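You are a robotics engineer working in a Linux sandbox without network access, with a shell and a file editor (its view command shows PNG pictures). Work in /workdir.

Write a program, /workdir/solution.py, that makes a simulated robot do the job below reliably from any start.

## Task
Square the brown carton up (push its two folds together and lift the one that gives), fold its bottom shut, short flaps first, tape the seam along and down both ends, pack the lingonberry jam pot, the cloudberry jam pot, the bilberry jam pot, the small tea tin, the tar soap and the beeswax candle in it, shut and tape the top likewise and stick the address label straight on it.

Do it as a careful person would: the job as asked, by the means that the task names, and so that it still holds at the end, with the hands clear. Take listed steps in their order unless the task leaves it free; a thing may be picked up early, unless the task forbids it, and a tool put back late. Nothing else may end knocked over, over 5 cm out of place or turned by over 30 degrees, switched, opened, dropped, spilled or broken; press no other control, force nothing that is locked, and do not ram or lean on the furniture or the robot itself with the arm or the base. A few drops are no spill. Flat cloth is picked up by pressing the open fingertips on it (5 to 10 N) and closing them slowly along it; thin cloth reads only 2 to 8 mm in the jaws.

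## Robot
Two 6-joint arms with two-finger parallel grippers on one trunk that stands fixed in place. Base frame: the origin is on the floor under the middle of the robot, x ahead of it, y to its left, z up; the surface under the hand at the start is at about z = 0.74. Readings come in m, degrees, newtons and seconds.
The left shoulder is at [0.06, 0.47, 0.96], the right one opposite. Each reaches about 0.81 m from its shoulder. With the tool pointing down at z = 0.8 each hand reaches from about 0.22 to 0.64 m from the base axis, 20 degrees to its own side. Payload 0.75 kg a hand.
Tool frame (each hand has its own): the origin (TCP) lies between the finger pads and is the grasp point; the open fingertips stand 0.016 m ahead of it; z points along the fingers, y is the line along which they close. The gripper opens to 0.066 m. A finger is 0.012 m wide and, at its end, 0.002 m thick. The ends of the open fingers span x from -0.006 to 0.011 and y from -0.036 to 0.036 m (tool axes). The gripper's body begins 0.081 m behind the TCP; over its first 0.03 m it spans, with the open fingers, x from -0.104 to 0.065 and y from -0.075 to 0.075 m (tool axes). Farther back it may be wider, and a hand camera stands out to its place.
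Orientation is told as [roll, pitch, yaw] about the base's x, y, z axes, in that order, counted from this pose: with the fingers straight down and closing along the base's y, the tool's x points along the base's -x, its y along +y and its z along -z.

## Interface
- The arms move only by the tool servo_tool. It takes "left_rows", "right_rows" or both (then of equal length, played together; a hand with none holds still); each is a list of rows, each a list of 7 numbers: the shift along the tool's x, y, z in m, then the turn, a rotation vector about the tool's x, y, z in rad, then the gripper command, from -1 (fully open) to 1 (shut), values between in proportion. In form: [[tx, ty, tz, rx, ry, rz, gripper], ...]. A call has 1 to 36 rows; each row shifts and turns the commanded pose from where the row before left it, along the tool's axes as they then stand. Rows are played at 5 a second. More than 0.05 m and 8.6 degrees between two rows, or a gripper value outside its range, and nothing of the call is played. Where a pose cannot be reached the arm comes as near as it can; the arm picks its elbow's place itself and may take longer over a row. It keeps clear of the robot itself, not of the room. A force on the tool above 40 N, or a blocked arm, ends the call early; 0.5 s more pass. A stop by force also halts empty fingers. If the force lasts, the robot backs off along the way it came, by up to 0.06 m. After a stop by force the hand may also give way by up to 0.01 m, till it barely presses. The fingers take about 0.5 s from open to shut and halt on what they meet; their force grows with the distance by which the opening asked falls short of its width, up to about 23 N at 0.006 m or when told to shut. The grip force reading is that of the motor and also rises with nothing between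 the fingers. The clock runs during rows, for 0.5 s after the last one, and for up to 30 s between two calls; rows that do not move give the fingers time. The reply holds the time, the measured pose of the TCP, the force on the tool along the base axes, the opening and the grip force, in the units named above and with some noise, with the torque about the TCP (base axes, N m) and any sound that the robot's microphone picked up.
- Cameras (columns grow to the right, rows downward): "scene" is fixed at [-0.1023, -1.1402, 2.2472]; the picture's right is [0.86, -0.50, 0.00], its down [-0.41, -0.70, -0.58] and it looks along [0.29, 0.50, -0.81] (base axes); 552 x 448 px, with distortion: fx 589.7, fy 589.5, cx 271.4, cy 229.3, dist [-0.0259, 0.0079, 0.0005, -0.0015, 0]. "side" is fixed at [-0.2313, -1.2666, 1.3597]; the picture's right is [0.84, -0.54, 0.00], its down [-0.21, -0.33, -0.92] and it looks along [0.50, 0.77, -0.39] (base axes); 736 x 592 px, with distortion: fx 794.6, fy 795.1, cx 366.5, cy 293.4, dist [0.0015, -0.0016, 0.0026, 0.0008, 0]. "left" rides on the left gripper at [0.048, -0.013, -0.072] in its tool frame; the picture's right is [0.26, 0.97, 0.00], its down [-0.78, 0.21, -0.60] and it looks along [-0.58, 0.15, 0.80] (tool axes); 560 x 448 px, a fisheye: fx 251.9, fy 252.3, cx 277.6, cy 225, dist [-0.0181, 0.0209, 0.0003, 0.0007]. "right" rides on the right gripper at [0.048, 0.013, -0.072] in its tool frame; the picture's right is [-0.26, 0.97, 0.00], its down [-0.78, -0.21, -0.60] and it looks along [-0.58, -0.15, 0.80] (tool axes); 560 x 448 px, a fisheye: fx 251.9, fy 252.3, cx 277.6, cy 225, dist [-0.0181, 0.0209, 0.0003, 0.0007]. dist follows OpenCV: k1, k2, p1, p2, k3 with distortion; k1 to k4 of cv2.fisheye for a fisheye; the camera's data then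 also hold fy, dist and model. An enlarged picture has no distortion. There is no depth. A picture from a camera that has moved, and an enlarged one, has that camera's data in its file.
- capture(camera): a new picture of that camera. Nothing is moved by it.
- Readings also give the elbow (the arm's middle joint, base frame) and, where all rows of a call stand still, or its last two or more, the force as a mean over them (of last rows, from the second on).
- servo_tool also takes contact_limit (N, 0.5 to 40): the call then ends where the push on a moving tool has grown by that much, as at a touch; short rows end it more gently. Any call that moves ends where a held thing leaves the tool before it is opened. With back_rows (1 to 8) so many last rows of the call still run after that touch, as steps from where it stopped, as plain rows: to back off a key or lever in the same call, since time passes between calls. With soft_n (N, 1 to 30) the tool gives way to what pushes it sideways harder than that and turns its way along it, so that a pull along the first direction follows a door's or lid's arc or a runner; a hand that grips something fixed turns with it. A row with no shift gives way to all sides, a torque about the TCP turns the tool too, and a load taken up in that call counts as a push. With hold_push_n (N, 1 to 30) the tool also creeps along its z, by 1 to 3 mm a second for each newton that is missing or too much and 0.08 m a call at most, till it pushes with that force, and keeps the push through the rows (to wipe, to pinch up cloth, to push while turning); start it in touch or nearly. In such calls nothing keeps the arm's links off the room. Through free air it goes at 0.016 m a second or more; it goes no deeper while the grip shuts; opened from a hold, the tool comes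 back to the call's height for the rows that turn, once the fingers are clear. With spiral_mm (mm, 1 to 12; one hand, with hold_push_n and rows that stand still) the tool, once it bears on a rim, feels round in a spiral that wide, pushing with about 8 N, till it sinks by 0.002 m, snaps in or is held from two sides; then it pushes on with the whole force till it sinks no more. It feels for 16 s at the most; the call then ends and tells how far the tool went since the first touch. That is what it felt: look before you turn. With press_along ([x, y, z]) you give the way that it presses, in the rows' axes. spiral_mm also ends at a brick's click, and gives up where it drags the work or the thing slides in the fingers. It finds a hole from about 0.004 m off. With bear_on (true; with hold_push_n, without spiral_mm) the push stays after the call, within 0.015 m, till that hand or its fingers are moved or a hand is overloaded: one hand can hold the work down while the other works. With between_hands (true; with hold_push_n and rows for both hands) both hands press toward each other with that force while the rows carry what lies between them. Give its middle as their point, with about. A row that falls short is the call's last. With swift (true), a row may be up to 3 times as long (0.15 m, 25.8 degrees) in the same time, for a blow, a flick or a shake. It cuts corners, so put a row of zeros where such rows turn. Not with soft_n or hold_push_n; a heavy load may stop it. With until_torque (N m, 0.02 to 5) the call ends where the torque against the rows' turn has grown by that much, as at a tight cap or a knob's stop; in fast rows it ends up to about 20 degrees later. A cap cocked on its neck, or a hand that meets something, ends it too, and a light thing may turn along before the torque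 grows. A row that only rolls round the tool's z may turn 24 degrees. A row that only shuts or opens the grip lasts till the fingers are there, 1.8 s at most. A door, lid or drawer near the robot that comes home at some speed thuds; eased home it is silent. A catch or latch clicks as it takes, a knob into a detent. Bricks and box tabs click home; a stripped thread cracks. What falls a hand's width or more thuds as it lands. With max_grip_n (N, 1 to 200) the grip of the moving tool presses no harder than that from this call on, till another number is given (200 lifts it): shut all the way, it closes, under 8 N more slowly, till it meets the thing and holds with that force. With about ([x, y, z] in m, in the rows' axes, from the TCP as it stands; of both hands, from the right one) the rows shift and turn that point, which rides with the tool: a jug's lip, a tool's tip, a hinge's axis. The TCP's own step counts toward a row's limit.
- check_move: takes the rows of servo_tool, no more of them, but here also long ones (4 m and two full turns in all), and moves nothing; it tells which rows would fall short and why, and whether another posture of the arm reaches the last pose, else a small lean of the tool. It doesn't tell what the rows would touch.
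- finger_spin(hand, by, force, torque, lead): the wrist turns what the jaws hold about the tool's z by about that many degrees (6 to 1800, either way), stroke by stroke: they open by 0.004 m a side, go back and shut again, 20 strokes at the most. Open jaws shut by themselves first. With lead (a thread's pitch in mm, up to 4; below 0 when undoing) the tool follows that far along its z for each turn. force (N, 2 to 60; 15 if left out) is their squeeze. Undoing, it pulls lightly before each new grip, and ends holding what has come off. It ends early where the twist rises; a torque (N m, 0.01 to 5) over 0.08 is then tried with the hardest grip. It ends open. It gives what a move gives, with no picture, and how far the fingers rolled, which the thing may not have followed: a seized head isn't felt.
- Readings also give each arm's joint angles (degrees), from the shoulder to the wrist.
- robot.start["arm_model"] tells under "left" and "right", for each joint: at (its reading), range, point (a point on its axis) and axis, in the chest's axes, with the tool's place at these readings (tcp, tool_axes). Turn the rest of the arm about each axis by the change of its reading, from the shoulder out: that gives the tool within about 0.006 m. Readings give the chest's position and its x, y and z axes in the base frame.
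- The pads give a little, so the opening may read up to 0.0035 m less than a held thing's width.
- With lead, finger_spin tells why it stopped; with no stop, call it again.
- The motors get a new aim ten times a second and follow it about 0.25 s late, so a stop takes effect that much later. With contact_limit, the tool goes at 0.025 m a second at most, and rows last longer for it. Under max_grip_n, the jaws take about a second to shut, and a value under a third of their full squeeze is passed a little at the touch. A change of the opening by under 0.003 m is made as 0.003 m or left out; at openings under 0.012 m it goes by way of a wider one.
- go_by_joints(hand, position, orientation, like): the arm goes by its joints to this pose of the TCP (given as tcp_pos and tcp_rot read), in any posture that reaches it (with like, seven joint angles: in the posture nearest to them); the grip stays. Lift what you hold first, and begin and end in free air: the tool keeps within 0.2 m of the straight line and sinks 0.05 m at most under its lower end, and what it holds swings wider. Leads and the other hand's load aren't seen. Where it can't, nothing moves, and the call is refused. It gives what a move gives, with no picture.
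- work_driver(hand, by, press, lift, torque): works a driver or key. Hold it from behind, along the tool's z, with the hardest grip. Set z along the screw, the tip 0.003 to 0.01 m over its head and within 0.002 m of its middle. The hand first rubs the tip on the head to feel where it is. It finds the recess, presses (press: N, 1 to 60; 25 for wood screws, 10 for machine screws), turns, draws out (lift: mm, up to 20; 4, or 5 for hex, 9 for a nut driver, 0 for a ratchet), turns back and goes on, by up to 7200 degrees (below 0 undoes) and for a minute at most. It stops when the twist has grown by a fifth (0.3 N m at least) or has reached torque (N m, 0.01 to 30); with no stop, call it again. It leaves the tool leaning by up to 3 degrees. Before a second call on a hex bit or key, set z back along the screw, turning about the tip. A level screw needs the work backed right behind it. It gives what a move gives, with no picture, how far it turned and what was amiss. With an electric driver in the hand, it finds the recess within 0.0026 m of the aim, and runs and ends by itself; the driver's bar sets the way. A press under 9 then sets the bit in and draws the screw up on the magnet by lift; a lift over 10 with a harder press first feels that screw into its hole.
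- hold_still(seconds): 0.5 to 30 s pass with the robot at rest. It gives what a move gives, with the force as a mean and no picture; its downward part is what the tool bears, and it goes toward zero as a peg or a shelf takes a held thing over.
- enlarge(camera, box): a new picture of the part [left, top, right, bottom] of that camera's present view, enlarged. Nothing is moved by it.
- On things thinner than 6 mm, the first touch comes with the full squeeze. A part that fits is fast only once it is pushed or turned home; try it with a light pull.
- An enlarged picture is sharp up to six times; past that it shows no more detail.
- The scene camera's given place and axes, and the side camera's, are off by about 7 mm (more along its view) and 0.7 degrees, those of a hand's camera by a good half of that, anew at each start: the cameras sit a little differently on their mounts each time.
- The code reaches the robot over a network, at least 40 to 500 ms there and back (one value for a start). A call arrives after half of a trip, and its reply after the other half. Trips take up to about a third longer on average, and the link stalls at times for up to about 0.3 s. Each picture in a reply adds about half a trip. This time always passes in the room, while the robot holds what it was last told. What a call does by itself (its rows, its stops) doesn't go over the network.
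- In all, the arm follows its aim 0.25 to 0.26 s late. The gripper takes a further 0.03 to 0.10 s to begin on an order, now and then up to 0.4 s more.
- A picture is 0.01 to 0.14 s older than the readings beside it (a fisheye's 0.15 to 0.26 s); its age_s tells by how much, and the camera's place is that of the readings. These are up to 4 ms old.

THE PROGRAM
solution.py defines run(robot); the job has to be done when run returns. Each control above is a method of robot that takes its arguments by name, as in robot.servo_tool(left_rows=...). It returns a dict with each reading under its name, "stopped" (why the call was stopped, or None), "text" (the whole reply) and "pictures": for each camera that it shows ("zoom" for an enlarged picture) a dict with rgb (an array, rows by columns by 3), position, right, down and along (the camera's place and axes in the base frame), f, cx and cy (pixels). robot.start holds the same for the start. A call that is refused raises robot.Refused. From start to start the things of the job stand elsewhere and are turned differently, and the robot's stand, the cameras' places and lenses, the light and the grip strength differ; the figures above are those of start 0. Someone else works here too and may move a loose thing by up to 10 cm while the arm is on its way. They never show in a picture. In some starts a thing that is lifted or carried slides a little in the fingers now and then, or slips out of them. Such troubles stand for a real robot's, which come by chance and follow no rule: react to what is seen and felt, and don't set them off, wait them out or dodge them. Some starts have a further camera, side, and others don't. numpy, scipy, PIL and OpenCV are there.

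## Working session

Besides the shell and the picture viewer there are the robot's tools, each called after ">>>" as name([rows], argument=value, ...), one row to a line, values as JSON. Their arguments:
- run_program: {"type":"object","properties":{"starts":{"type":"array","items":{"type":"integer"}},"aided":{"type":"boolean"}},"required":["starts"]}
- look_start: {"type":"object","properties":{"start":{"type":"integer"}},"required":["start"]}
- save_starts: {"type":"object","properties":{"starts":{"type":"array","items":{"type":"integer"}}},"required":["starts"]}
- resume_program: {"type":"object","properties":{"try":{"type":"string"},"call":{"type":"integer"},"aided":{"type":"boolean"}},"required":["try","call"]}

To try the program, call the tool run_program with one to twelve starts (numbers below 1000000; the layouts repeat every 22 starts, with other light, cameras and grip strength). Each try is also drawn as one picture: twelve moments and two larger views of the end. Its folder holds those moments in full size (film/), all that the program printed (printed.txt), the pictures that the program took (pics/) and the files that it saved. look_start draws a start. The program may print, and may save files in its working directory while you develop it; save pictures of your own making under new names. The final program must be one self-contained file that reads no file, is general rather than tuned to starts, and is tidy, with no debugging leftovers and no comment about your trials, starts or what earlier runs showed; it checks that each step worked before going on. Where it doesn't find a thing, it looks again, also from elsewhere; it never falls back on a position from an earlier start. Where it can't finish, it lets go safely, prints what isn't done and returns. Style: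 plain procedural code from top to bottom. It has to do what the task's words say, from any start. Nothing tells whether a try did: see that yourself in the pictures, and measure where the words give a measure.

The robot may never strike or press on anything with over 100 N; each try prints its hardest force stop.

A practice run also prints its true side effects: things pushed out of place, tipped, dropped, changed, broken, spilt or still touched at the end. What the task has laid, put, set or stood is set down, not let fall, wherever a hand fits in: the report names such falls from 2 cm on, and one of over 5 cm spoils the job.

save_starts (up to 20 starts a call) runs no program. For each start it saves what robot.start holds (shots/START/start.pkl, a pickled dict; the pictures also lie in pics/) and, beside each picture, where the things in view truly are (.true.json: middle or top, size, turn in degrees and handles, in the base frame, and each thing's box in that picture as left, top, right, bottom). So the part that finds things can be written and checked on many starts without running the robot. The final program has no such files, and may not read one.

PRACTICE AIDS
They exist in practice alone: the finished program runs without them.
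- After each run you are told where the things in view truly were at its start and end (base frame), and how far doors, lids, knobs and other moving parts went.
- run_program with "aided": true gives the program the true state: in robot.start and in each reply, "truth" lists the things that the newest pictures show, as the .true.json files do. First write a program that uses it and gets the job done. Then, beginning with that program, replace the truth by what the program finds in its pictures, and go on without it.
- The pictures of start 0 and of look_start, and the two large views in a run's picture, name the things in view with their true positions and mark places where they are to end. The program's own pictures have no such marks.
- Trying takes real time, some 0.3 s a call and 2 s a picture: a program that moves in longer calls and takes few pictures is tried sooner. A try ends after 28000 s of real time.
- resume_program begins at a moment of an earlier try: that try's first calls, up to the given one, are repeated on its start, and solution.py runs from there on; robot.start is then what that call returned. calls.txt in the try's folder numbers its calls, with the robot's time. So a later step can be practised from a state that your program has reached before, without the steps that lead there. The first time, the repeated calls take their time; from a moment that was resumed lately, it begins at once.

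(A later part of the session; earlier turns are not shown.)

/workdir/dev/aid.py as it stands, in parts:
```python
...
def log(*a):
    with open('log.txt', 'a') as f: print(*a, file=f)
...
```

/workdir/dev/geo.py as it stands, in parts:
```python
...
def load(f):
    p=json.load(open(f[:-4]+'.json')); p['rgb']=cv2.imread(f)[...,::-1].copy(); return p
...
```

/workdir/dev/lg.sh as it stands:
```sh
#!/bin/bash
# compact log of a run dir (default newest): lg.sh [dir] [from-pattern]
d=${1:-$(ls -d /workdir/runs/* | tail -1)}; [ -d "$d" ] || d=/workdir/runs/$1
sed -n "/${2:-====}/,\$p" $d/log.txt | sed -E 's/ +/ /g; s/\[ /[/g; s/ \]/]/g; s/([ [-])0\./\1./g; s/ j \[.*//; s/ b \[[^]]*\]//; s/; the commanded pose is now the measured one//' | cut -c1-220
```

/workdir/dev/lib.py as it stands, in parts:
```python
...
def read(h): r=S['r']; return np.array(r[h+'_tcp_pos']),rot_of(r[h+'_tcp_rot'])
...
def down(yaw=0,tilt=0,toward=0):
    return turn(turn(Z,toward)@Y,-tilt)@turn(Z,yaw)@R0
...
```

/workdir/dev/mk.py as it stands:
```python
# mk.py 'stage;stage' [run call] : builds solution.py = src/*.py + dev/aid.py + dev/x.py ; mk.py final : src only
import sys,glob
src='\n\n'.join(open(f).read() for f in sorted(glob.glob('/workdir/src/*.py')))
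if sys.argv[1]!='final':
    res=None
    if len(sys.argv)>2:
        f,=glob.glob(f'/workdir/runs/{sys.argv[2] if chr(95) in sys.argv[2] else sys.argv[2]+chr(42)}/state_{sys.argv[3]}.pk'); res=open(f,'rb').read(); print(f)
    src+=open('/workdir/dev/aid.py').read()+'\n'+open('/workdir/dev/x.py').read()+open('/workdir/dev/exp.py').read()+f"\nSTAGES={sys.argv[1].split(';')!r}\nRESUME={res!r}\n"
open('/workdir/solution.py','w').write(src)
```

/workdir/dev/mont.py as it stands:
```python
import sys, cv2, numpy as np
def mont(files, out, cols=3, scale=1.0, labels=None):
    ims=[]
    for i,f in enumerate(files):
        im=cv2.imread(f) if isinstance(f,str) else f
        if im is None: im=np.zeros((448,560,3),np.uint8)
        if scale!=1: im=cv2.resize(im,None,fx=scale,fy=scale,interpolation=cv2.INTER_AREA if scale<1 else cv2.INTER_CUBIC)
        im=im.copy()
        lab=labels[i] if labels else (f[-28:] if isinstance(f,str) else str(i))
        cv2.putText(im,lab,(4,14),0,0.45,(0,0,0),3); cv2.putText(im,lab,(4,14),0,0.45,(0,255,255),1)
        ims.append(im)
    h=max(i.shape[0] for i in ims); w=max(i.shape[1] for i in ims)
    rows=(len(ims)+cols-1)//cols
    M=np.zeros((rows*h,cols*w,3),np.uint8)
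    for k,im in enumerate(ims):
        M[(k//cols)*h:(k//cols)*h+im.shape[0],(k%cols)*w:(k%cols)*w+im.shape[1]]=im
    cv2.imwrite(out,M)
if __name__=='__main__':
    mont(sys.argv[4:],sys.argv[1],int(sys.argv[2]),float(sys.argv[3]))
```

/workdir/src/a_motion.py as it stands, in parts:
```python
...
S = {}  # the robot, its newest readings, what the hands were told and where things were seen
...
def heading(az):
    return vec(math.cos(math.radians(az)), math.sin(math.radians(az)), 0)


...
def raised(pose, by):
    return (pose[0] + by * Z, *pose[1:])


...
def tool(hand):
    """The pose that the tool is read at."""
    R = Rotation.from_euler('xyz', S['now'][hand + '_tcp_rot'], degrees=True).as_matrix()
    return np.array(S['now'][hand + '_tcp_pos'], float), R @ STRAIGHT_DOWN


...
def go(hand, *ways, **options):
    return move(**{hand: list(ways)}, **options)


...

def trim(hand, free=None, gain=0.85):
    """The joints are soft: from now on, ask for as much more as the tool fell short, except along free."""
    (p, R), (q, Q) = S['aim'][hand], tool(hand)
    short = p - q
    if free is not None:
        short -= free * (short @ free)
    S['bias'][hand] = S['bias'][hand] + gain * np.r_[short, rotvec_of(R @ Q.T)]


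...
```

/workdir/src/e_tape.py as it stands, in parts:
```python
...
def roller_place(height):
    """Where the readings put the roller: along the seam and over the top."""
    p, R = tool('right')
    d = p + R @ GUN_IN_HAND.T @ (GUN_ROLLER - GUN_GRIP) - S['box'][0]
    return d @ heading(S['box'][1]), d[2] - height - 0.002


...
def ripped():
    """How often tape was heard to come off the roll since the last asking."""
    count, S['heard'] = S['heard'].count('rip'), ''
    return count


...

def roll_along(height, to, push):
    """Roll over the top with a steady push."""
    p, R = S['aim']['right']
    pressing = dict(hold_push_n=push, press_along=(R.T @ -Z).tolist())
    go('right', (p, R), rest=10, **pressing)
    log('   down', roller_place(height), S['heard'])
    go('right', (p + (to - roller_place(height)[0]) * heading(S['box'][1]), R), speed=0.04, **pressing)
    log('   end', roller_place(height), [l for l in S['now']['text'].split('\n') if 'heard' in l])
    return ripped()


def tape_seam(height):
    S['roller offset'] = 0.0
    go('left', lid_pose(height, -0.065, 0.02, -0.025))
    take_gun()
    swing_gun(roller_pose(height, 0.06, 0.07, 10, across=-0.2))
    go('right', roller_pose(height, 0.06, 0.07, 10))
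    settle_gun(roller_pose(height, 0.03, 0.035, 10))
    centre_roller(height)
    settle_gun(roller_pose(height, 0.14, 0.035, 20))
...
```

```bash
cd /workdir && python3 - <<'E'
s=open('src/e_tape.py').read()
i=s.index("def roll_along"); j=s.index("def tape_seam")
s=s[:i]+'''def roll_along(height, to, push):
    """Roll over the top with a steady push."""
    press_down('right', push, 0 * Z, rest=10)
    log('   down', roller_place(height), S['heard'])
    press_down('right', push, (to - roller_place(height)[0]) * heading(S['box'][1]), speed=0.04)
    log('   end', roller_place(height))
    return ripped()


'''+s[j:]
open('src/e_tape.py','w').write(s)
s=open('src/a_motion.py').read()
s=s.replace('''def trim(hand,''','''def press_down(hand, push, offset, **options):
    """Move by an offset while the robot keeps a downward push. The aim follows as the tool creeps down."""
    p, R = S['aim'][hand]
    done = go(hand, (p + offset, R), hold_push_n=push, press_along=(R.T @ -Z).tolist(), **options)
    crept = tool(hand)[0][2] - S['aim'][hand][0][2]
    S['aim'][hand], S['told'][hand] = raised(S['aim'][hand], crept), raised(S['told'][hand], crept)
    return done


def trim(hand,''')
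open('src/a_motion.py','w').write(s)
E
python3 dev/mk.py "$(cat dev/ALL)"; python3 dev/dry.py 1
```

```text
1 cpu 4 M8 P2 | GAVE WAY True 0.007 | ==== end 561 t1111 21:49:37
```

>>> run_program(starts=[1,11,8,14], aided=true)

```text
start 1: the program ran to its end; ended at 576 s after 406 calls; force stops 0; side effects: none; picture: runs/079_start1/film.png
truly, at the start (base frame, m): brown carton middle [0.45, -0.275, 0.742], turned -90.0 degrees; lingonberry jam pot middle [0.496, -0.118, 0.771], turned -61.0 degrees; brown carton inside top [0.408, -0.275, 0.818], turned -90.0 degrees; cloudberry jam pot middle [0.36, 0.163, 0.771], turned -85.0 degrees; bilberry jam pot middle [0.488, 0.052, 0.771], turned -6.0 degrees; small tea tin middle [0.408, -0.104, 0.774], turned 112.0 degrees; tar soap middle [0.363, 0.079, 0.753], turned 65.0 degrees; beeswax candle middle [0.442, -0.015, 0.769], turned 81.0 degrees; address label middle [0.605, -0.02, 0.815], turned -90.0 degrees; brown carton front bottom flap middle [0.364, -0.275, 0.742], turned to 0.0 degrees (shut 90.0, open 0.0); brown carton left bottom flap middle [0.367, -0.245, 0.748], turned to 0.0 degrees (shut 90.0, open 0.0); brown carton back bottom flap middle [0.363, -0.425, 0.751], turned to 0.0 degrees (shut 90.0, open 0.0); brown carton left wall middle [0.45, -0.245, 0.748], turned to 2.0 degrees (shut 90.0, open 0.0); brown carton back wall middle [0.45, -0.425, 0.751], turned to 178.0 degrees (shut 90.0, open 0.0); brown carton right bottom flap middle [0.367, -0.455, 0.744], turned to -0.0 degrees (shut 90.0, open 0.0); brown carton right wall middle [0.45, -0.455, 0.744], turned to 2.0 degrees (shut 90.0, open 0.0)
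truly, at the end (base frame, m): brown carton middle [0.284, -0.127, 0.864], turned 180.0 degrees; lingonberry jam pot middle [0.525, -0.804, 0.771], turned 149.0 degrees; brown carton inside top [0.284, -0.204, 0.906], turned 180.0 degrees; cloudberry jam pot middle [0.409, 0.23, 0.771], turned -85.0 degrees; bilberry jam pot middle [0.537, 0.094, 0.771], turned 9.0 degrees; small tea tin middle [0.281, -0.838, 0.774], turned 110.0 degrees; tar soap middle [0.302, 0.21, 0.753], turned 44.0 degrees; beeswax candle middle [0.426, -0.83, 0.769], turned 83.0 degrees; address label middle [0.605, -0.02, 0.815], turned -90.0 degrees; brown carton front bottom flap middle [0.284, -0.128, 0.95], turned to 1.4 degrees (shut 90.0, open 0.0); brown carton back bottom flap middle [0.283, -0.282, 0.95], turned to -1.4 degrees (shut 90.0, open 0.0); brown carton right bottom flap middle [0.21, -0.204, 0.927], turned to 61.4 degrees (shut 90.0, open 0.0); brown carton left bottom flap middle [0.356, -0.204, 0.924], turned to 65.3 degrees (shut 90.0, open 0.0); brown carton back wall middle [0.283, -0.281, 0.864], turned to 90.5 degrees (shut 90.0, open 0.0); brown carton right wall middle [0.176, -0.204, 0.864], turned to 89.5 degrees (shut 90.0, open 0.0); brown carton left wall middle [0.39, -0.204, 0.864], turned to 89.5 degrees (shut 90.0, open 0.0)
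truly, parts that move: brown carton front bottom flap turns from 90 (shut) to 0 (open) degrees: 0 at the start, -5.1 to 12.2 on the way, 1.4 at the end; brown carton left bottom flap turns from 90 (shut) to 0 (open) degrees: 0 at the start, 0 to 109.8 on the way, 65.3 at the end; brown carton back bottom flap turns from 90 (shut) to 0 (open) degrees: 0 at the start, -9.6 to 0 on the way, -1.4 at the end; brown carton left wall turns from 90 (shut) to 0 (open) degrees: 2 at the start, 2 to 106.3 on the way, 89.5 at the end; brown carton back wall turns from 90 (shut) to 0 (open) degrees: 178 at the start, 45 to 178 on the way, 90.5 at the end; brown carton right bottom flap turns from 90 (shut) to 0 (open) degrees: -0 at the start, -0 to 109.5 on the way, 61.4 at the end; brown carton right wall turns from 90 (shut) to 0 (open) degrees: 2 at the start, 2 to 135 on the way, 89.5 at the end; brown carton right top flap turns from 90 (shut) to 0 (open) degrees: -0 at the start, -0.1 to -0 on the way, -0 at the end
GAVE UP shut_flaps(HIGH) the flaps could not be shut

start 11: the program ran to its end; ended at 484 s after 376 calls; force stops 0; side effects: none; picture: runs/079_start11/film.png
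truly, at the start (base frame, m): brown carton middle [0.463, -0.125, 0.742], turned -96.0 degrees; lingonberry jam pot middle [0.582, 0.04, 0.771], turned -177.0 degrees; brown carton inside top [0.422, -0.121, 0.818], turned -96.0 degrees; cloudberry jam pot middle [0.36, 0.078, 0.771], turned 178.0 degrees; bilberry jam pot middle [0.352, 0.171, 0.771], turned 70.0 degrees; small tea tin middle [0.45, 0.185, 0.774], turned -1.0 degrees; tar soap middle [0.494, 0.282, 0.753], turned -86.0 degrees; beeswax candle middle [0.452, 0.042, 0.769], turned -46.0 degrees; address label middle [0.625, 0.159, 0.815], turned -93.0 degrees; brown carton left bottom flap middle [0.384, -0.087, 0.748], turned to 0.0 degrees (shut 90.0, open 0.0); brown carton front bottom flap middle [0.378, -0.117, 0.742], turned to 0.0 degrees (shut 90.0, open 0.0); brown carton left wall middle [0.466, -0.095, 0.748], turned to 2.0 degrees (shut 90.0, open 0.0); brown carton back bottom flap middle [0.363, -0.266, 0.751], turned to 0.0 degrees (shut 90.0, open 0.0); brown carton right bottom flap middle [0.364, -0.296, 0.744], turned to -0.0 degrees (shut 90.0, open 0.0); brown carton back wall middle [0.449, -0.274, 0.751], turned to 178.0 degrees (shut 90.0, open 0.0); brown carton right wall middle [0.446, -0.304, 0.744], turned to 2.0 degrees (shut 90.0, open 0.0)
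truly, at the end (base frame, m): brown carton middle [0.324, -0.145, 0.863], turned 170.0 degrees; lingonberry jam pot middle [0.582, 0.04, 0.771], turned -177.0 degrees; brown carton inside top [0.31, -0.22, 0.906], turned 170.0 degrees; cloudberry jam pot middle [0.339, -0.592, 0.771], turned -162.0 degrees; bilberry jam pot middle [0.363, 0.371, 0.771], turned 69.0 degrees; small tea tin middle [0.386, 0.27, 0.774], turned 16.0 degrees; tar soap middle [0.494, 0.282, 0.753], turned -86.0 degrees; beeswax candle middle [0.456, -0.622, 0.769], turned -46.0 degrees; address label middle [0.625, 0.159, 0.815], turned -93.0 degrees; brown carton front bottom flap middle [0.324, -0.145, 0.949], turned to 1.1 degrees (shut 90.0, open 0.0); brown carton back bottom flap middle [0.29, -0.295, 0.95], turned to -1.5 degrees (shut 90.0, open 0.0); brown carton right bottom flap middle [0.233, -0.207, 0.929], turned to 55.6 degrees (shut 90.0, open 0.0); brown carton left bottom flap middle [0.376, -0.231, 0.917], turned to 75.9 degrees (shut 90.0, open 0.0); brown carton back wall middle [0.29, -0.295, 0.864], turned to 92.4 degrees (shut 90.0, open 0.0); brown carton left wall middle [0.412, -0.239, 0.864], turned to 87.6 degrees (shut 90.0, open 0.0); brown carton right wall middle [0.202, -0.201, 0.864], turned to 87.6 degrees (shut 90.0, open 0.0)
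truly, parts that move: brown carton left bottom flap turns from 90 (shut) to 0 (open) degrees: 0 at the start, 0 to 120.5 on the way, 75.9 at the end; brown carton front bottom flap turns from 90 (shut) to 0 (open) degrees: 0 at the start, -8.3 to 9.2 on the way, 1.1 at the end; brown carton left wall turns from 90 (shut) to 0 (open) degrees: 2 at the start, 2 to 100.1 on the way, 87.6 at the end; brown carton back bottom flap turns from 90 (shut) to 0 (open) degrees: 0 at the start, -4.3 to 0.2 on the way, -1.5 at the end; brown carton right bottom flap turns from 90 (shut) to 0 (open) degrees: -0 at the start, -0 to 108.2 on the way, 55.6 at the end; brown carton back wall turns from 90 (shut) to 0 (open) degrees: 178 at the start, 45 to 178 on the way, 92.4 at the end; brown carton right wall turns from 90 (shut) to 0 (open) degrees: 2 at the start, 2 to 135 on the way, 87.6 at the end; brown carton left top flap turns from 90 (shut) to 0 (open) degrees: 0 at the start, -4.1 to 0.4 on the way, -2.7 at the end
GAVE UP shut_flaps(HIGH) the flaps could not be shut

start 8: the program ran to its end; ended at 645 s after 477 calls; force stops 1, the hardest at 42 N; side effects: none; picture: runs/079_start8/film.png
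truly, at the start (base frame, m): lingonberry jam pot middle [0.513, 0.073, 0.771], turned -123.0 degrees; brown carton inside top [0.443, -0.351, 0.818], turned -88.0 degrees; cloudberry jam pot middle [0.487, -0.115, 0.771], turned 52.0 degrees; bilberry jam pot middle [0.356, 0.177, 0.771], turned 168.0 degrees; small tea tin middle [0.507, -0.029, 0.774], turned -132.0 degrees; tar soap middle [0.381, 0.001, 0.753], turned 27.0 degrees; beeswax candle middle [0.397, -0.099, 0.769], turned -47.0 degrees; address label middle [0.605, -0.02, 0.815], turned -90.0 degrees; brown carton left bottom flap middle [0.401, -0.322, 0.748], turned to 0.0 degrees (shut 90.0, open 0.0); brown carton front bottom flap middle [0.399, -0.353, 0.742], turned to 0.0 degrees (shut 90.0, open 0.0); brown carton left wall middle [0.484, -0.319, 0.748], turned to 2.0 degrees (shut 90.0, open 0.0); brown carton left top flap middle [0.566, -0.316, 0.748], turned to 0.0 degrees (shut 90.0, open 0.0); brown carton back bottom flap middle [0.404, -0.502, 0.751], turned to 0.0 degrees (shut 90.0, open 0.0); brown carton front top flap middle [0.571, -0.346, 0.742], turned to 0.0 degrees (shut 90.0, open 0.0); brown carton back wall middle [0.491, -0.499, 0.751], turned to 178.0 degrees (shut 90.0, open 0.0); brown carton right bottom flap middle [0.41, -0.532, 0.744], turned to -0.0 degrees (shut 90.0, open 0.0)
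truly, at the end (base frame, m): brown carton middle [0.348, -0.014, 0.864], turned 144.0 degrees; lingonberry jam pot middle [0.513, 0.073, 0.771], turned -123.0 degrees; brown carton inside top [0.303, -0.076, 0.906], turned 144.0 degrees; cloudberry jam pot middle [0.363, -0.725, 0.771], turned 35.0 degrees; bilberry jam pot middle [0.361, 0.207, 0.771], turned 169.0 degrees; small tea tin middle [0.285, -0.778, 0.774], turned -122.0 degrees; tar soap middle [0.288, -0.664, 0.753], turned 5.0 degrees; beeswax candle middle [0.354, -0.876, 0.769], turned -30.0 degrees; address label middle [0.605, -0.02, 0.815], turned -90.0 degrees; brown carton front bottom flap middle [0.348, -0.015, 0.95], turned to 1.2 degrees (shut 90.0, open 0.0); brown carton back bottom flap middle [0.26, -0.141, 0.95], turned to -1.1 degrees (shut 90.0, open 0.0); brown carton right bottom flap middle [0.246, -0.034, 0.925], turned to 63.8 degrees (shut 90.0, open 0.0); brown carton left bottom flap middle [0.36, -0.119, 0.916], turned to 77.6 degrees (shut 90.0, open 0.0); brown carton back wall middle [0.26, -0.141, 0.864], turned to 88.6 degrees (shut 90.0, open 0.0); brown carton left wall middle [0.391, -0.141, 0.864], turned to 91.4 degrees (shut 90.0, open 0.0); brown carton right wall middle [0.218, -0.014, 0.864], turned to 91.4 degrees (shut 90.0, open 0.0)
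truly, parts that move: brown carton left bottom flap turns from 90 (shut) to 0 (open) degrees: 0 at the start, 0 to 132.6 on the way, 77.6 at the end; brown carton front bottom flap turns from 90 (shut) to 0 (open) degrees: 0 at the start, -4.1 to 15 on the way, 1.2 at the end; brown carton left wall turns from 90 (shut) to 0 (open) degrees: 2 at the start, 2 to 99.8 on the way, 91.4 at the end; brown carton left top flap turns from 90 (shut) to 0 (open) degrees: 0 at the start, 0 to 0 on the way, 0 at the end; brown carton back bottom flap turns from 90 (shut) to 0 (open) degrees: 0 at the start, -9.2 to 7.8 on the way, -1.1 at the end; brown carton front top flap turns from 90 (shut) to 0 (open) degrees: 0 at the start, -2.6 to 1.2 on the way, -2.6 at the end; brown carton back wall turns from 90 (shut) to 0 (open) degrees: 178 at the start, 45 to 178 on the way, 88.6 at the end; brown carton right bottom flap turns from 90 (shut) to 0 (open) degrees: -0 at the start, -0.1 to 111.6 on the way, 63.8 at the end
GAVE UP shut_flaps(HIGH) the flaps could not be shut

start 14: the program ran to its end; ended at 637 s after 378 calls; force stops 2, the hardest at 40 N; side effects: none; picture: runs/079_start14/film.png
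truly, at the start (base frame, m): brown carton middle [0.492, -0.179, 0.742], turned -90.0 degrees; lingonberry jam pot middle [0.463, 0.011, 0.771], turned -120.0 degrees; brown carton inside top [0.45, -0.179, 0.818], turned -90.0 degrees; cloudberry jam pot middle [0.335, 0.017, 0.771], turned -67.0 degrees; bilberry jam pot middle [0.496, 0.105, 0.771], turned -87.0 degrees; small tea tin middle [0.567, -0.004, 0.774], turned 1.0 degrees; tar soap middle [0.554, 0.266, 0.753], turned -61.0 degrees; beeswax candle middle [0.388, 0.128, 0.769], turned 46.0 degrees; address label middle [0.616, 0.113, 0.815], turned -100.0 degrees; brown carton back bottom flap middle [0.405, -0.328, 0.751], turned to 0.0 degrees (shut 90.0, open 0.0); brown carton front bottom flap middle [0.406, -0.178, 0.742], turned to 0.0 degrees (shut 90.0, open 0.0); brown carton left bottom flap middle [0.41, -0.148, 0.748], turned to 0.0 degrees (shut 90.0, open 0.0); brown carton back wall middle [0.491, -0.329, 0.751], turned to 178.0 degrees (shut 90.0, open 0.0); brown carton right bottom flap middle [0.409, -0.359, 0.744], turned to -0.0 degrees (shut 90.0, open 0.0); brown carton left wall middle [0.493, -0.149, 0.748], turned to 2.0 degrees (shut 90.0, open 0.0); brown carton right wall middle [0.491, -0.359, 0.744], turned to 2.0 degrees (shut 90.0, open 0.0)
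truly, at the end (base frame, m): brown carton middle [0.287, -0.125, 0.864], turned 180.0 degrees; lingonberry jam pot middle [0.583, -0.701, 0.771], turned -124.0 degrees; brown carton inside top [0.287, -0.202, 0.906], turned 180.0 degrees; cloudberry jam pot middle [0.302, -0.677, 0.771], turned -82.0 degrees; bilberry jam pot middle [0.442, 0.226, 0.771], turned -72.0 degrees; small tea tin middle [0.567, -0.004, 0.774], turned 1.0 degrees; tar soap middle [0.554, 0.266, 0.753], turned -61.0 degrees; beeswax candle middle [0.297, -0.534, 0.769], turned 46.0 degrees; address label middle [0.616, 0.113, 0.815], turned -100.0 degrees; brown carton front bottom flap middle [0.287, -0.131, 0.95], turned to 8.9 degrees (shut 90.0, open 0.0); brown carton back bottom flap middle [0.283, -0.28, 0.95], turned to -1.0 degrees (shut 90.0, open 0.0); brown carton right bottom flap middle [0.212, -0.203, 0.926], turned to 62.4 degrees (shut 90.0, open 0.0); brown carton left bottom flap middle [0.354, -0.201, 0.912], turned to 83.6 degrees (shut 90.0, open 0.0); brown carton back wall middle [0.283, -0.279, 0.864], turned to 91.8 degrees (shut 90.0, open 0.0); brown carton left wall middle [0.392, -0.202, 0.864], turned to 88.2 degrees (shut 90.0, open 0.0); brown carton right wall middle [0.178, -0.202, 0.864], turned to 88.2 degrees (shut 90.0, open 0.0)
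truly, parts that move: brown carton back bottom flap turns from 90 (shut) to 0 (open) degrees: 0 at the start, -4.3 to 8.2 on the way, -1 at the end; brown carton front bottom flap turns from 90 (shut) to 0 (open) degrees: 0 at the start, -3.1 to 23.4 on the way, 8.9 at the end; brown carton left bottom flap turns from 90 (shut) to 0 (open) degrees: 0 at the start, 0 to 130.6 on the way, 83.6 at the end; brown carton back wall turns from 90 (shut) to 0 (open) degrees: 178 at the start, 45 to 178 on the way, 91.8 at the end; brown carton right bottom flap turns from 90 (shut) to 0 (open) degrees: -0 at the start, -0 to 106 on the way, 62.4 at the end; brown carton left wall turns from 90 (shut) to 0 (open) degrees: 2 at the start, 2 to 101.2 on the way, 88.2 at the end; brown carton right wall turns from 90 (shut) to 0 (open) degrees: 2 at the start, 2 to 135 on the way, 88.2 at the end; brown carton back top flap turns from 90 (shut) to 0 (open) degrees: 0 at the start, -1.3 to 1.4 on the way, -1.3 at the end
GAVE UP shut_flaps(HIGH) the flaps could not be shut
```

```bash
cd /workdir && cat > dev/fl.sh <<'E'
#!/bin/bash
# fl.sh rundir pattern n : compact log part
/workdir/dev/lg.sh $1 "${4:-shut_flaps}" | grep -A$3 -m1 "$2" | grep -v -E 'detour|travel:|look_at' | sed -E 's/[a-z_]+:([0-9]+)/\1/; s/ [a-z]*t=[-0-9]*//g; s/ gap [0-9]*//; s/ t[0-9]+ / /; s/ [KL]=[0-9]*//g'
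E
chmod +x dev/fl.sh; for s in 1 11 8 14; do echo == $s; dev/lg.sh 079_start$s shut_flaps | grep -B3 -m1 'T begin_left' | head -2; dev/fl.sh 079_start$s 'T begin_left' 13 | sed 1,3d; done; for s in 1 11 8 14; do ls runs/079_start$s/*shut_flaps_side.png | sed -n 3,4p; done > /tmp/f; python3 dev/mont.py v/a.png 4 0.6 $(cat /tmp/f)
```

```text
== 1
 box far [.368 -.114 .74] -3.0
 flaps {'far': 53.0, 'near': 56.1, 'left': -.6, 'right': -1.4}
[256] 871 l p [.45 -.065 1.011] e [1 0 -5] [1 0 0] F [2 -2 4]
[256] 871 r p [.408 -.097 .95] e [0 0 1] [0 0 0] F [-1 0 3]
[257] 873 l p [.45 -.066 1.007] e [2 0 22] [-2 1 0] F [0 1 15]
[258] 874 r p [.403 -.101 .895] e [8 -1 10] [1 -1 0] F [4 3 10]
 @259 bb=-1 fb=-2 lb=101 rb=102 [.361, -.041, .864] 179.0 90
[260] 876 l p [.449 -.082 1.007] e [3 3 31] [-3 1 0] F [-6 7 19]
 @261 bb=-1 fb=10 lb=101 rb=103 [.361, -.041, .864] 179.0 90
[262] 878 r p [.392 -.11 .939] e [-3 -2 -16] [-1 1 1] F [0 1 -7]
[263] 879 r p [.389 -.25 1.1] e [2 3 -5] [0 0 1] F [7 5 2]
== 11
 box far [.394 -.124 .74] -2.0
 flaps {'far': 52.7, 'near': 55.6, 'left': .0, 'right': -1.2}
[226] 871 l p [.474 -.075 1.014] e [1 -1 -3] [0 0 0] F [1 -2 6]
[226] 871 r p [.434 -.105 .948] e [1 2 0] [0 -1 0] F [1 1 4]
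[227] 873 l p [.475 -.075 1.015] e [2 0 30] [-3 1 0] F [2 -2 18]
[228] 874 r p [.435 -.109 .913] e [14 1 28] [2 -3 -1] F [0 -5 24]
 @229 bb=-4 fb=-6 lb=78 rb=75 [.391, -.057, .863] 178.0 90
[230] 876 l p [.474 -.091 1.014] e [3 3 39] [-4 1 0] F [-11 12 22]
 @231 bb=-2 fb=4 lb=79 rb=76 [.391, -.059, .863] 178.0 90
[232] 878 r p [.419 -.119 .937] e [-1 -1 -18] [-1 1 0] F [2 0 -7]
[233] 879 r p [.417 -.256 1.098] e [2 6 -7] [0 0 0] F [7 4 2]
== 8
 box far [.364 -.12 .74] -6.0
 flaps {'far': 49.4, 'near': 57.6, 'left': .2, 'right': -1.5}
[329] 871 l p [.448 -.075 1.011] e [0 0 -6] [1 0 0] F [1 -1 3]
[329] 871 r p [.404 -.105 .95] e [0 1 2] [0 0 0] F [0 0 5]
[330] 873 l p [.449 -.077 1.] e [2 1 15] [-2 1 0] F [2 -1 11]
[331] 874 r p [.403 -.103 .914] e [11 5 29] [2 -3 0] F [-2 -3 26]
 @332 bb=-2 fb=3 lb=85 rb=83 [.36, -.04, .864] 175.0 90
[333] 876 l p [.446 -.094 .999] e [2 2 24] [-2 1 0] F [-5 7 16]
 @334 bb=-2 fb=12 lb=124 rb=94 [.36, -.045, .864] 175.0 90
[335] 878 r p [.388 -.119 .939] e [-3 -3 -16] [-1 1 0] F [1 2 -6]
[336] 879 r p [.378 -.256 1.099] e [2 4 -5] [0 0 0] F [6 6 2]
== 14
 box far [.382 -.122 .74] 1.0
 flaps {'far': 57.0, 'near': 55.1, 'left': .6, 'right': .8}
[207] 871 l p [.46 -.067 1.011] e [1 0 -5] [1 0 0] F [2 -2 3]
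[207] 871 r p [.421 -.102 .95] e [1 1 1] [0 0 0] F [1 1 4]
[208] 873 l p [.462 -.069 1.011] e [2 0 27] [-3 1 0] F [-2 2 17]
[209] 874 r p [.419 -.103 .911] e [11 4 26] [2 -3 0] F [-1 -1 24]
 @210 bb=-2 fb=-3 lb=80 rb=79 [.371, -.056, .864] -179.0 90
[211] 876 l p [.46 -.087 1.011] e [2 2 36] [-4 1 0] F [-9 10 19]
 @212 bb=-2 fb=8 lb=81 rb=79 [.371, -.057, .864] -179.0 90
[213] 878 r p [.405 -.118 .937] e [-3 -3 -18] [-2 1 0] F [0 1 -7]
[214] 879 r p [.412 -.258 1.097] e [2 1 -7] [-1 1 0] F [5 4 0]
```

View /workdir/v/a.png

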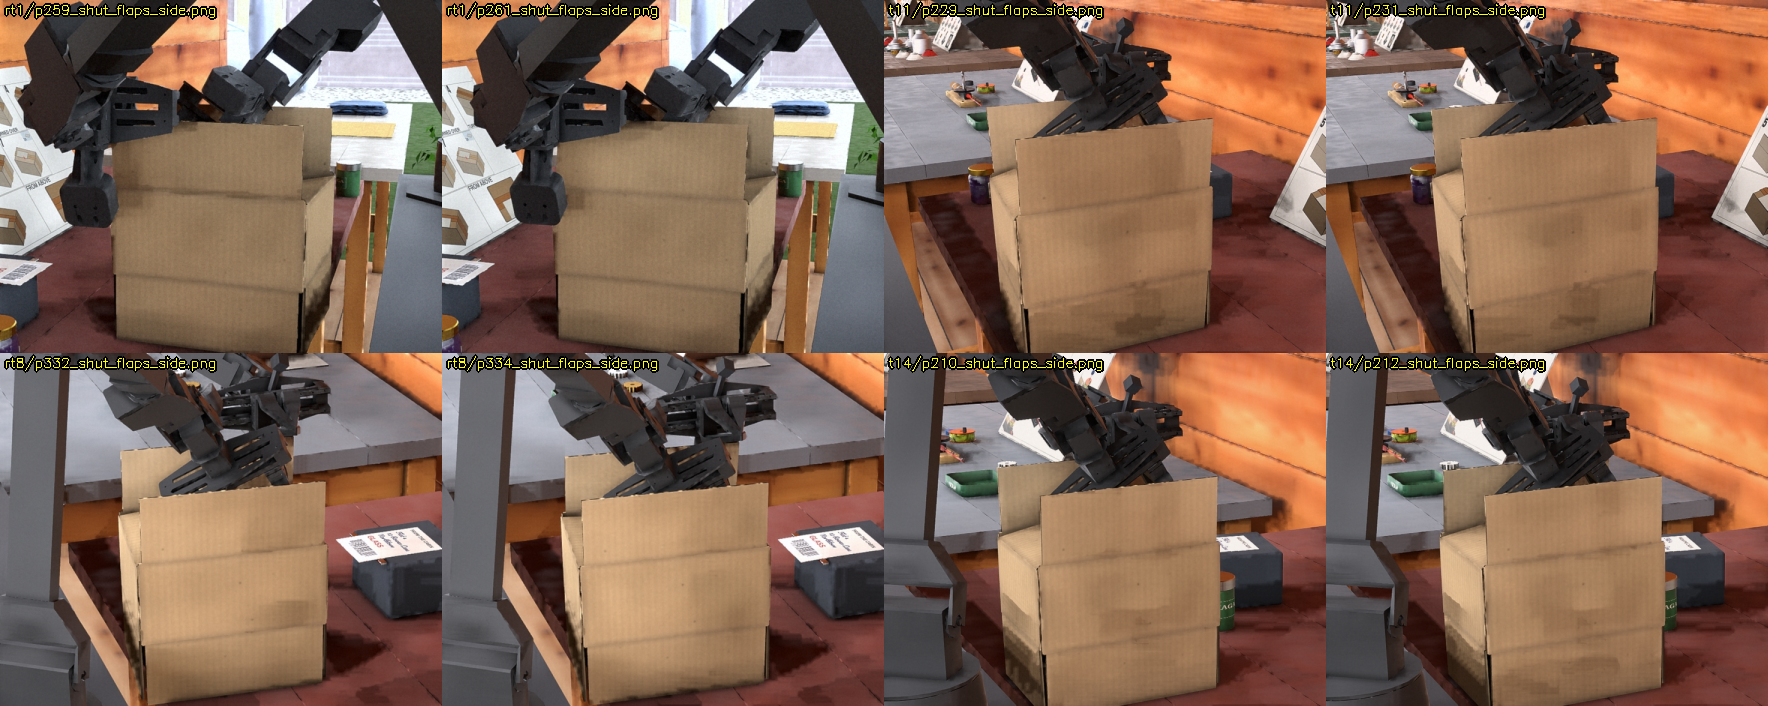

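```bash
cd /workdir && python3 dev/ov.py runs/079_start1/p259_*.png runs/079_start11/p229_*.png
```

```text
(no output)
```

View /workdir/v/a.png

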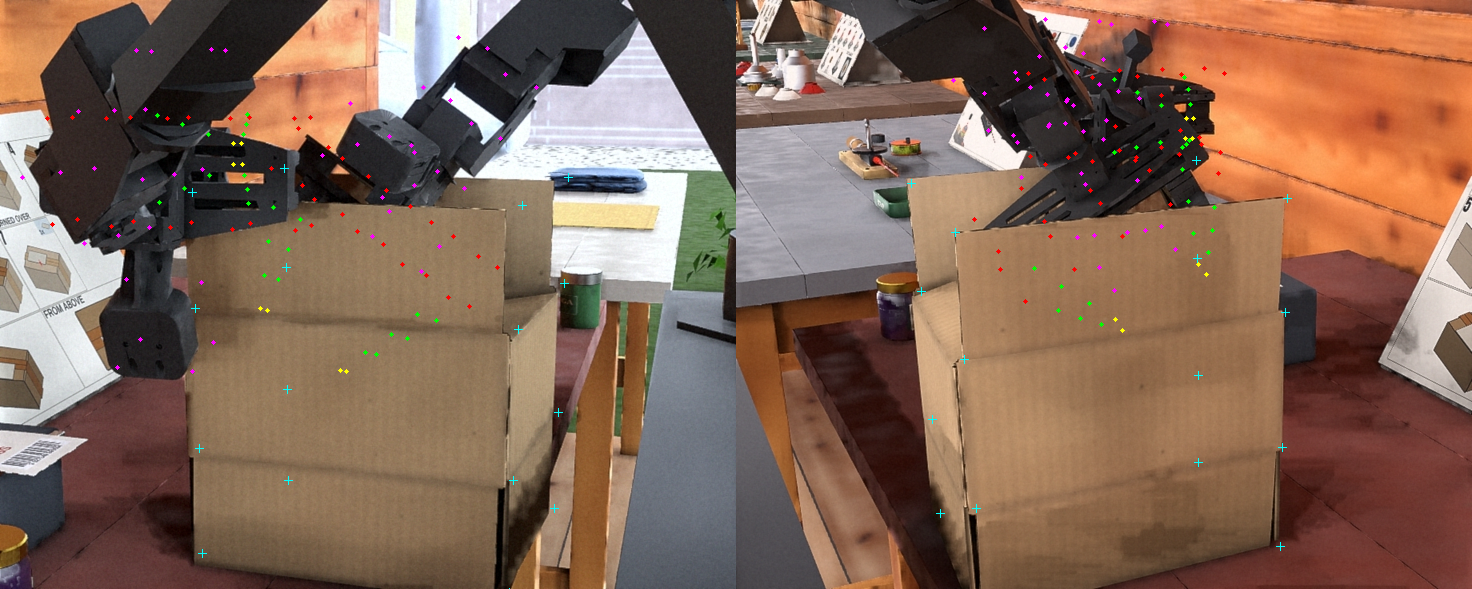

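```bash
cd /workdir && python3 - <<'E'
import json,glob,numpy as np
for f in ['079_start1/p259','079_start1/p261','079_start11/p229','079_start11/p231','079_start8/p332','079_start8/p334','079_start14/p210','079_start14/p212','078_start1/p283','078_start11/p227','078_start13/p253']:
    p=json.load(open(glob.glob(f'runs/{f}_*.json')[0])); n=p['now']
    print(f,'R',n['right_force'],n['right_ft_torque'],n['right_tcp_rot'],'L',n['left_force'],n['left_ft_torque'])
E
cat dev/coll.py; ls runs/079_start11/film | head -14 | tr '\n' ' '
```

```text
079_start1/p259 R [3.5, 3.1, 10.5] [-0.34, 0.07, -0.21] [-31.4, -16.8, 87.6] L [-2.1, 0.1, 15.5] [0.5, 0.24, 0.08]
079_start1/p261 R [5.1, 3.3, 9.9] [-0.26, 0.0, -0.22] [-31.4, -16.8, 87.6] L [-5.6, 7.3, 18.8] [0.45, 0.24, -0.39]
079_start11/p229 R [-0.4, -5.2, 24.2] [-0.56, 0.18, -0.42] [-32.9, -18.3, 88.3] L [1.2, -1.4, 18.4] [0.88, 0.33, 0.26]
079_start11/p231 R [0.4, -3.5, 23.7] [-0.36, -0.22, -0.55] [-32.8, -18.5, 87.7] L [-11.4, 12.4, 22.3] [0.7, 0.5, -0.17]
079_start8/p332 R [-2.0, -2.8, 25.5] [-0.33, -0.34, -0.47] [-32.8, -18.7, 85.2] L [0.2, 0.3, 10.5] [0.47, 0.08, 0.1]
079_start8/p334 R [4.9, 2.0, 11.8] [-0.15, -0.06, 0.06] [-31.8, -16.8, 85.2] L [-4.6, 7.1, 15.8] [0.33, 0.21, -0.29]
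079_start14/p210 R [-0.6, -1.0, 23.7] [-0.48, -0.12, -0.44] [-33.0, -18.3, 91.7] L [-1.2, 0.2, 16.4] [0.72, 0.42, 0.31]
079_start14/p212 R [0.8, -1.0, 23.4] [-0.37, -0.24, -0.46] [-33.1, -18.4, 91.5] L [-9.1, 10.0, 19.3] [0.52, 0.43, -0.15]
078_start1/p283 R [-1.4, -0.7, 7.2] [-0.37, -0.01, -0.16] [-31.0, -16.1, 88.7] L [-0.6, 0.2, 1.6] [0.04, -0.03, -0.19]
078_start11/p227 R [-2.9, -3.9, 13.1] [-0.48, -0.27, -0.19] [-31.5, -16.7, 88.7] L [-0.5, -0.5, 3.2] [0.02, -0.05, -0.21]
078_start13/p253 R [-3.2, -5.2, 9.1] [-0.47, -0.01, -0.1] [-30.8, -16.2, 90.6] L [-0.2, 1.0, 1.6] [-0.01, -0.02, -0.14]
import numpy as np
def blk(x0,x1,y0,y1,z0,z1,s=.005):
    g=np.stack(np.meshgrid(*[np.linspace(a,b,max(2,int(abs(b-a)/s)+1)) for a,b in((x0,x1),(y0,y1),(z0,z1))],indexing='ij'),-1)
    m=np.ones(g.shape[:3],bool); m[1:-1,1:-1,1:-1]=False; return g[m]
def parts(gap,h='right'):
    f=[]
    for z in np.arange(.016,-.069,-.004):
        x0,x1,y0,y1=[np.interp(-z,[-.016,.047,.068],v) for v in([-.004,-.025,-.02],[.008,.028,.02],[0,.005,.006],[.003,.029,.027])]
        for s in(1,-1): f.append(blk(x0,x1,s*(gap/2+y0),s*(gap/2+y1),z,z))
    f=np.vstack(f); c=.013 if h=='right' else -.013
    return dict(tip=f[f[:,2]>0],finger=f[f[:,2]<=0],rail=blk(-.035,.027,-.075,.075,-.068,-.1),cube=blk(.04,.064,c-.01,c+.01,-.066,-.088),
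      dummy=np.vstack([blk(-.112,-.085,-.023,.023,-.095,-.125),blk(-.085,-.04,-.023,.023,-.11,-.135)]),body=np.vstack([blk(-.04,.014,-.025,.025,-.1,-.135),blk(-.024,.024,-.024,.024,-.135,-.23)]))
def panel(o,u,v,lu,lv,t=.002): return (o,np.c_[u,v,np.cross(u,v)],np.array([lu,lv,t]))
def box(c,e,zt,ang):
    Z=np.array([0,0,1.]); f=np.cross(Z,e); P={}
    for k,n,d,w,dz in(('near',e,.107,.0715,-.004),('far',-e,.107,.0715,-.004),('left',-f,.0765,.105,0),('right',f,.0765,.105,0)):
        H=np.array([c[0],c[1],zt+dz])-d*n; a=np.radians(ang.get(k,0)); u=np.cos(a)*Z+np.sin(a)*n; v=np.cross(Z,n)
        P[k]=panel(H+.0375*u,u,v,.0375,w); P[k+'W']=panel(H-.085*Z,Z,v,.085,w+.003)
    return P
def dist(X,p):
    d=np.abs((X-p[0])@p[1])-p[2]; return (np.linalg.norm(np.maximum(d,0),axis=1)+np.minimum(d.max(1),0)).min()
def cloud(pose,h):
    p,R,g=pose; return {k:X@R.T+p for k,X in parts((1-g)/2*.066,h).items()}
def report(pose,h,P,lim=.012):
    return ' '.join(f'{k}-{n}:{d*1000:.0f}' for k,X in cloud(pose,h).items() for n,q in P.items() for d in[dist(X,q)] if d<lim)
def hands(a,b):
    from scipy.spatial import cKDTree
    A,B=cloud(a,'left'),cloud(b,'right'); return min((round(cKDTree(X).query(Y)[0].min(),3),k,n) for k,X in A.items() for n,Y in B.items())
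00_0s.png 01_34s.png 02_72s.png 03_120s.png 04_152s.png 05_200s.png 06_275s.png 07_331s.png 08_385s.png 09_423s.png 10_453s.png 11_484s.png 
```

```bash
cd /workdir && python3 - <<'E'
import cv2,glob,numpy as np,json
out=[]
for f,(x,y) in [('079_start11/p229',(400,140)),('079_start8/p332',(400,140)),('079_start8/p334',(400,140)),('079_start14/p210',(400,150))]:
    n=glob.glob(f'runs/{f}_*.png')[0]; im=cv2.imread(n)[max(0,y-130):y+130,x-130:x+130]
    im=(255*(im/255.)**0.55).astype(np.uint8); out.append(cv2.resize(im,(480,480),interpolation=cv2.INTER_CUBIC))
    T={t['name']:t.get('now') for t in json.load(open(n[:-3]+'json'))['truth']}; print(f,T.get('brown carton left wall'),T.get('brown carton back wall'))
cv2.imwrite('v/a.png',np.hstack(out))
E
```

```text
079_start11/p229 86.5 93.5
079_start8/p332 87.6 92.4
079_start8/p334 87.4 92.6
079_start14/p210 87.0 93.0
```

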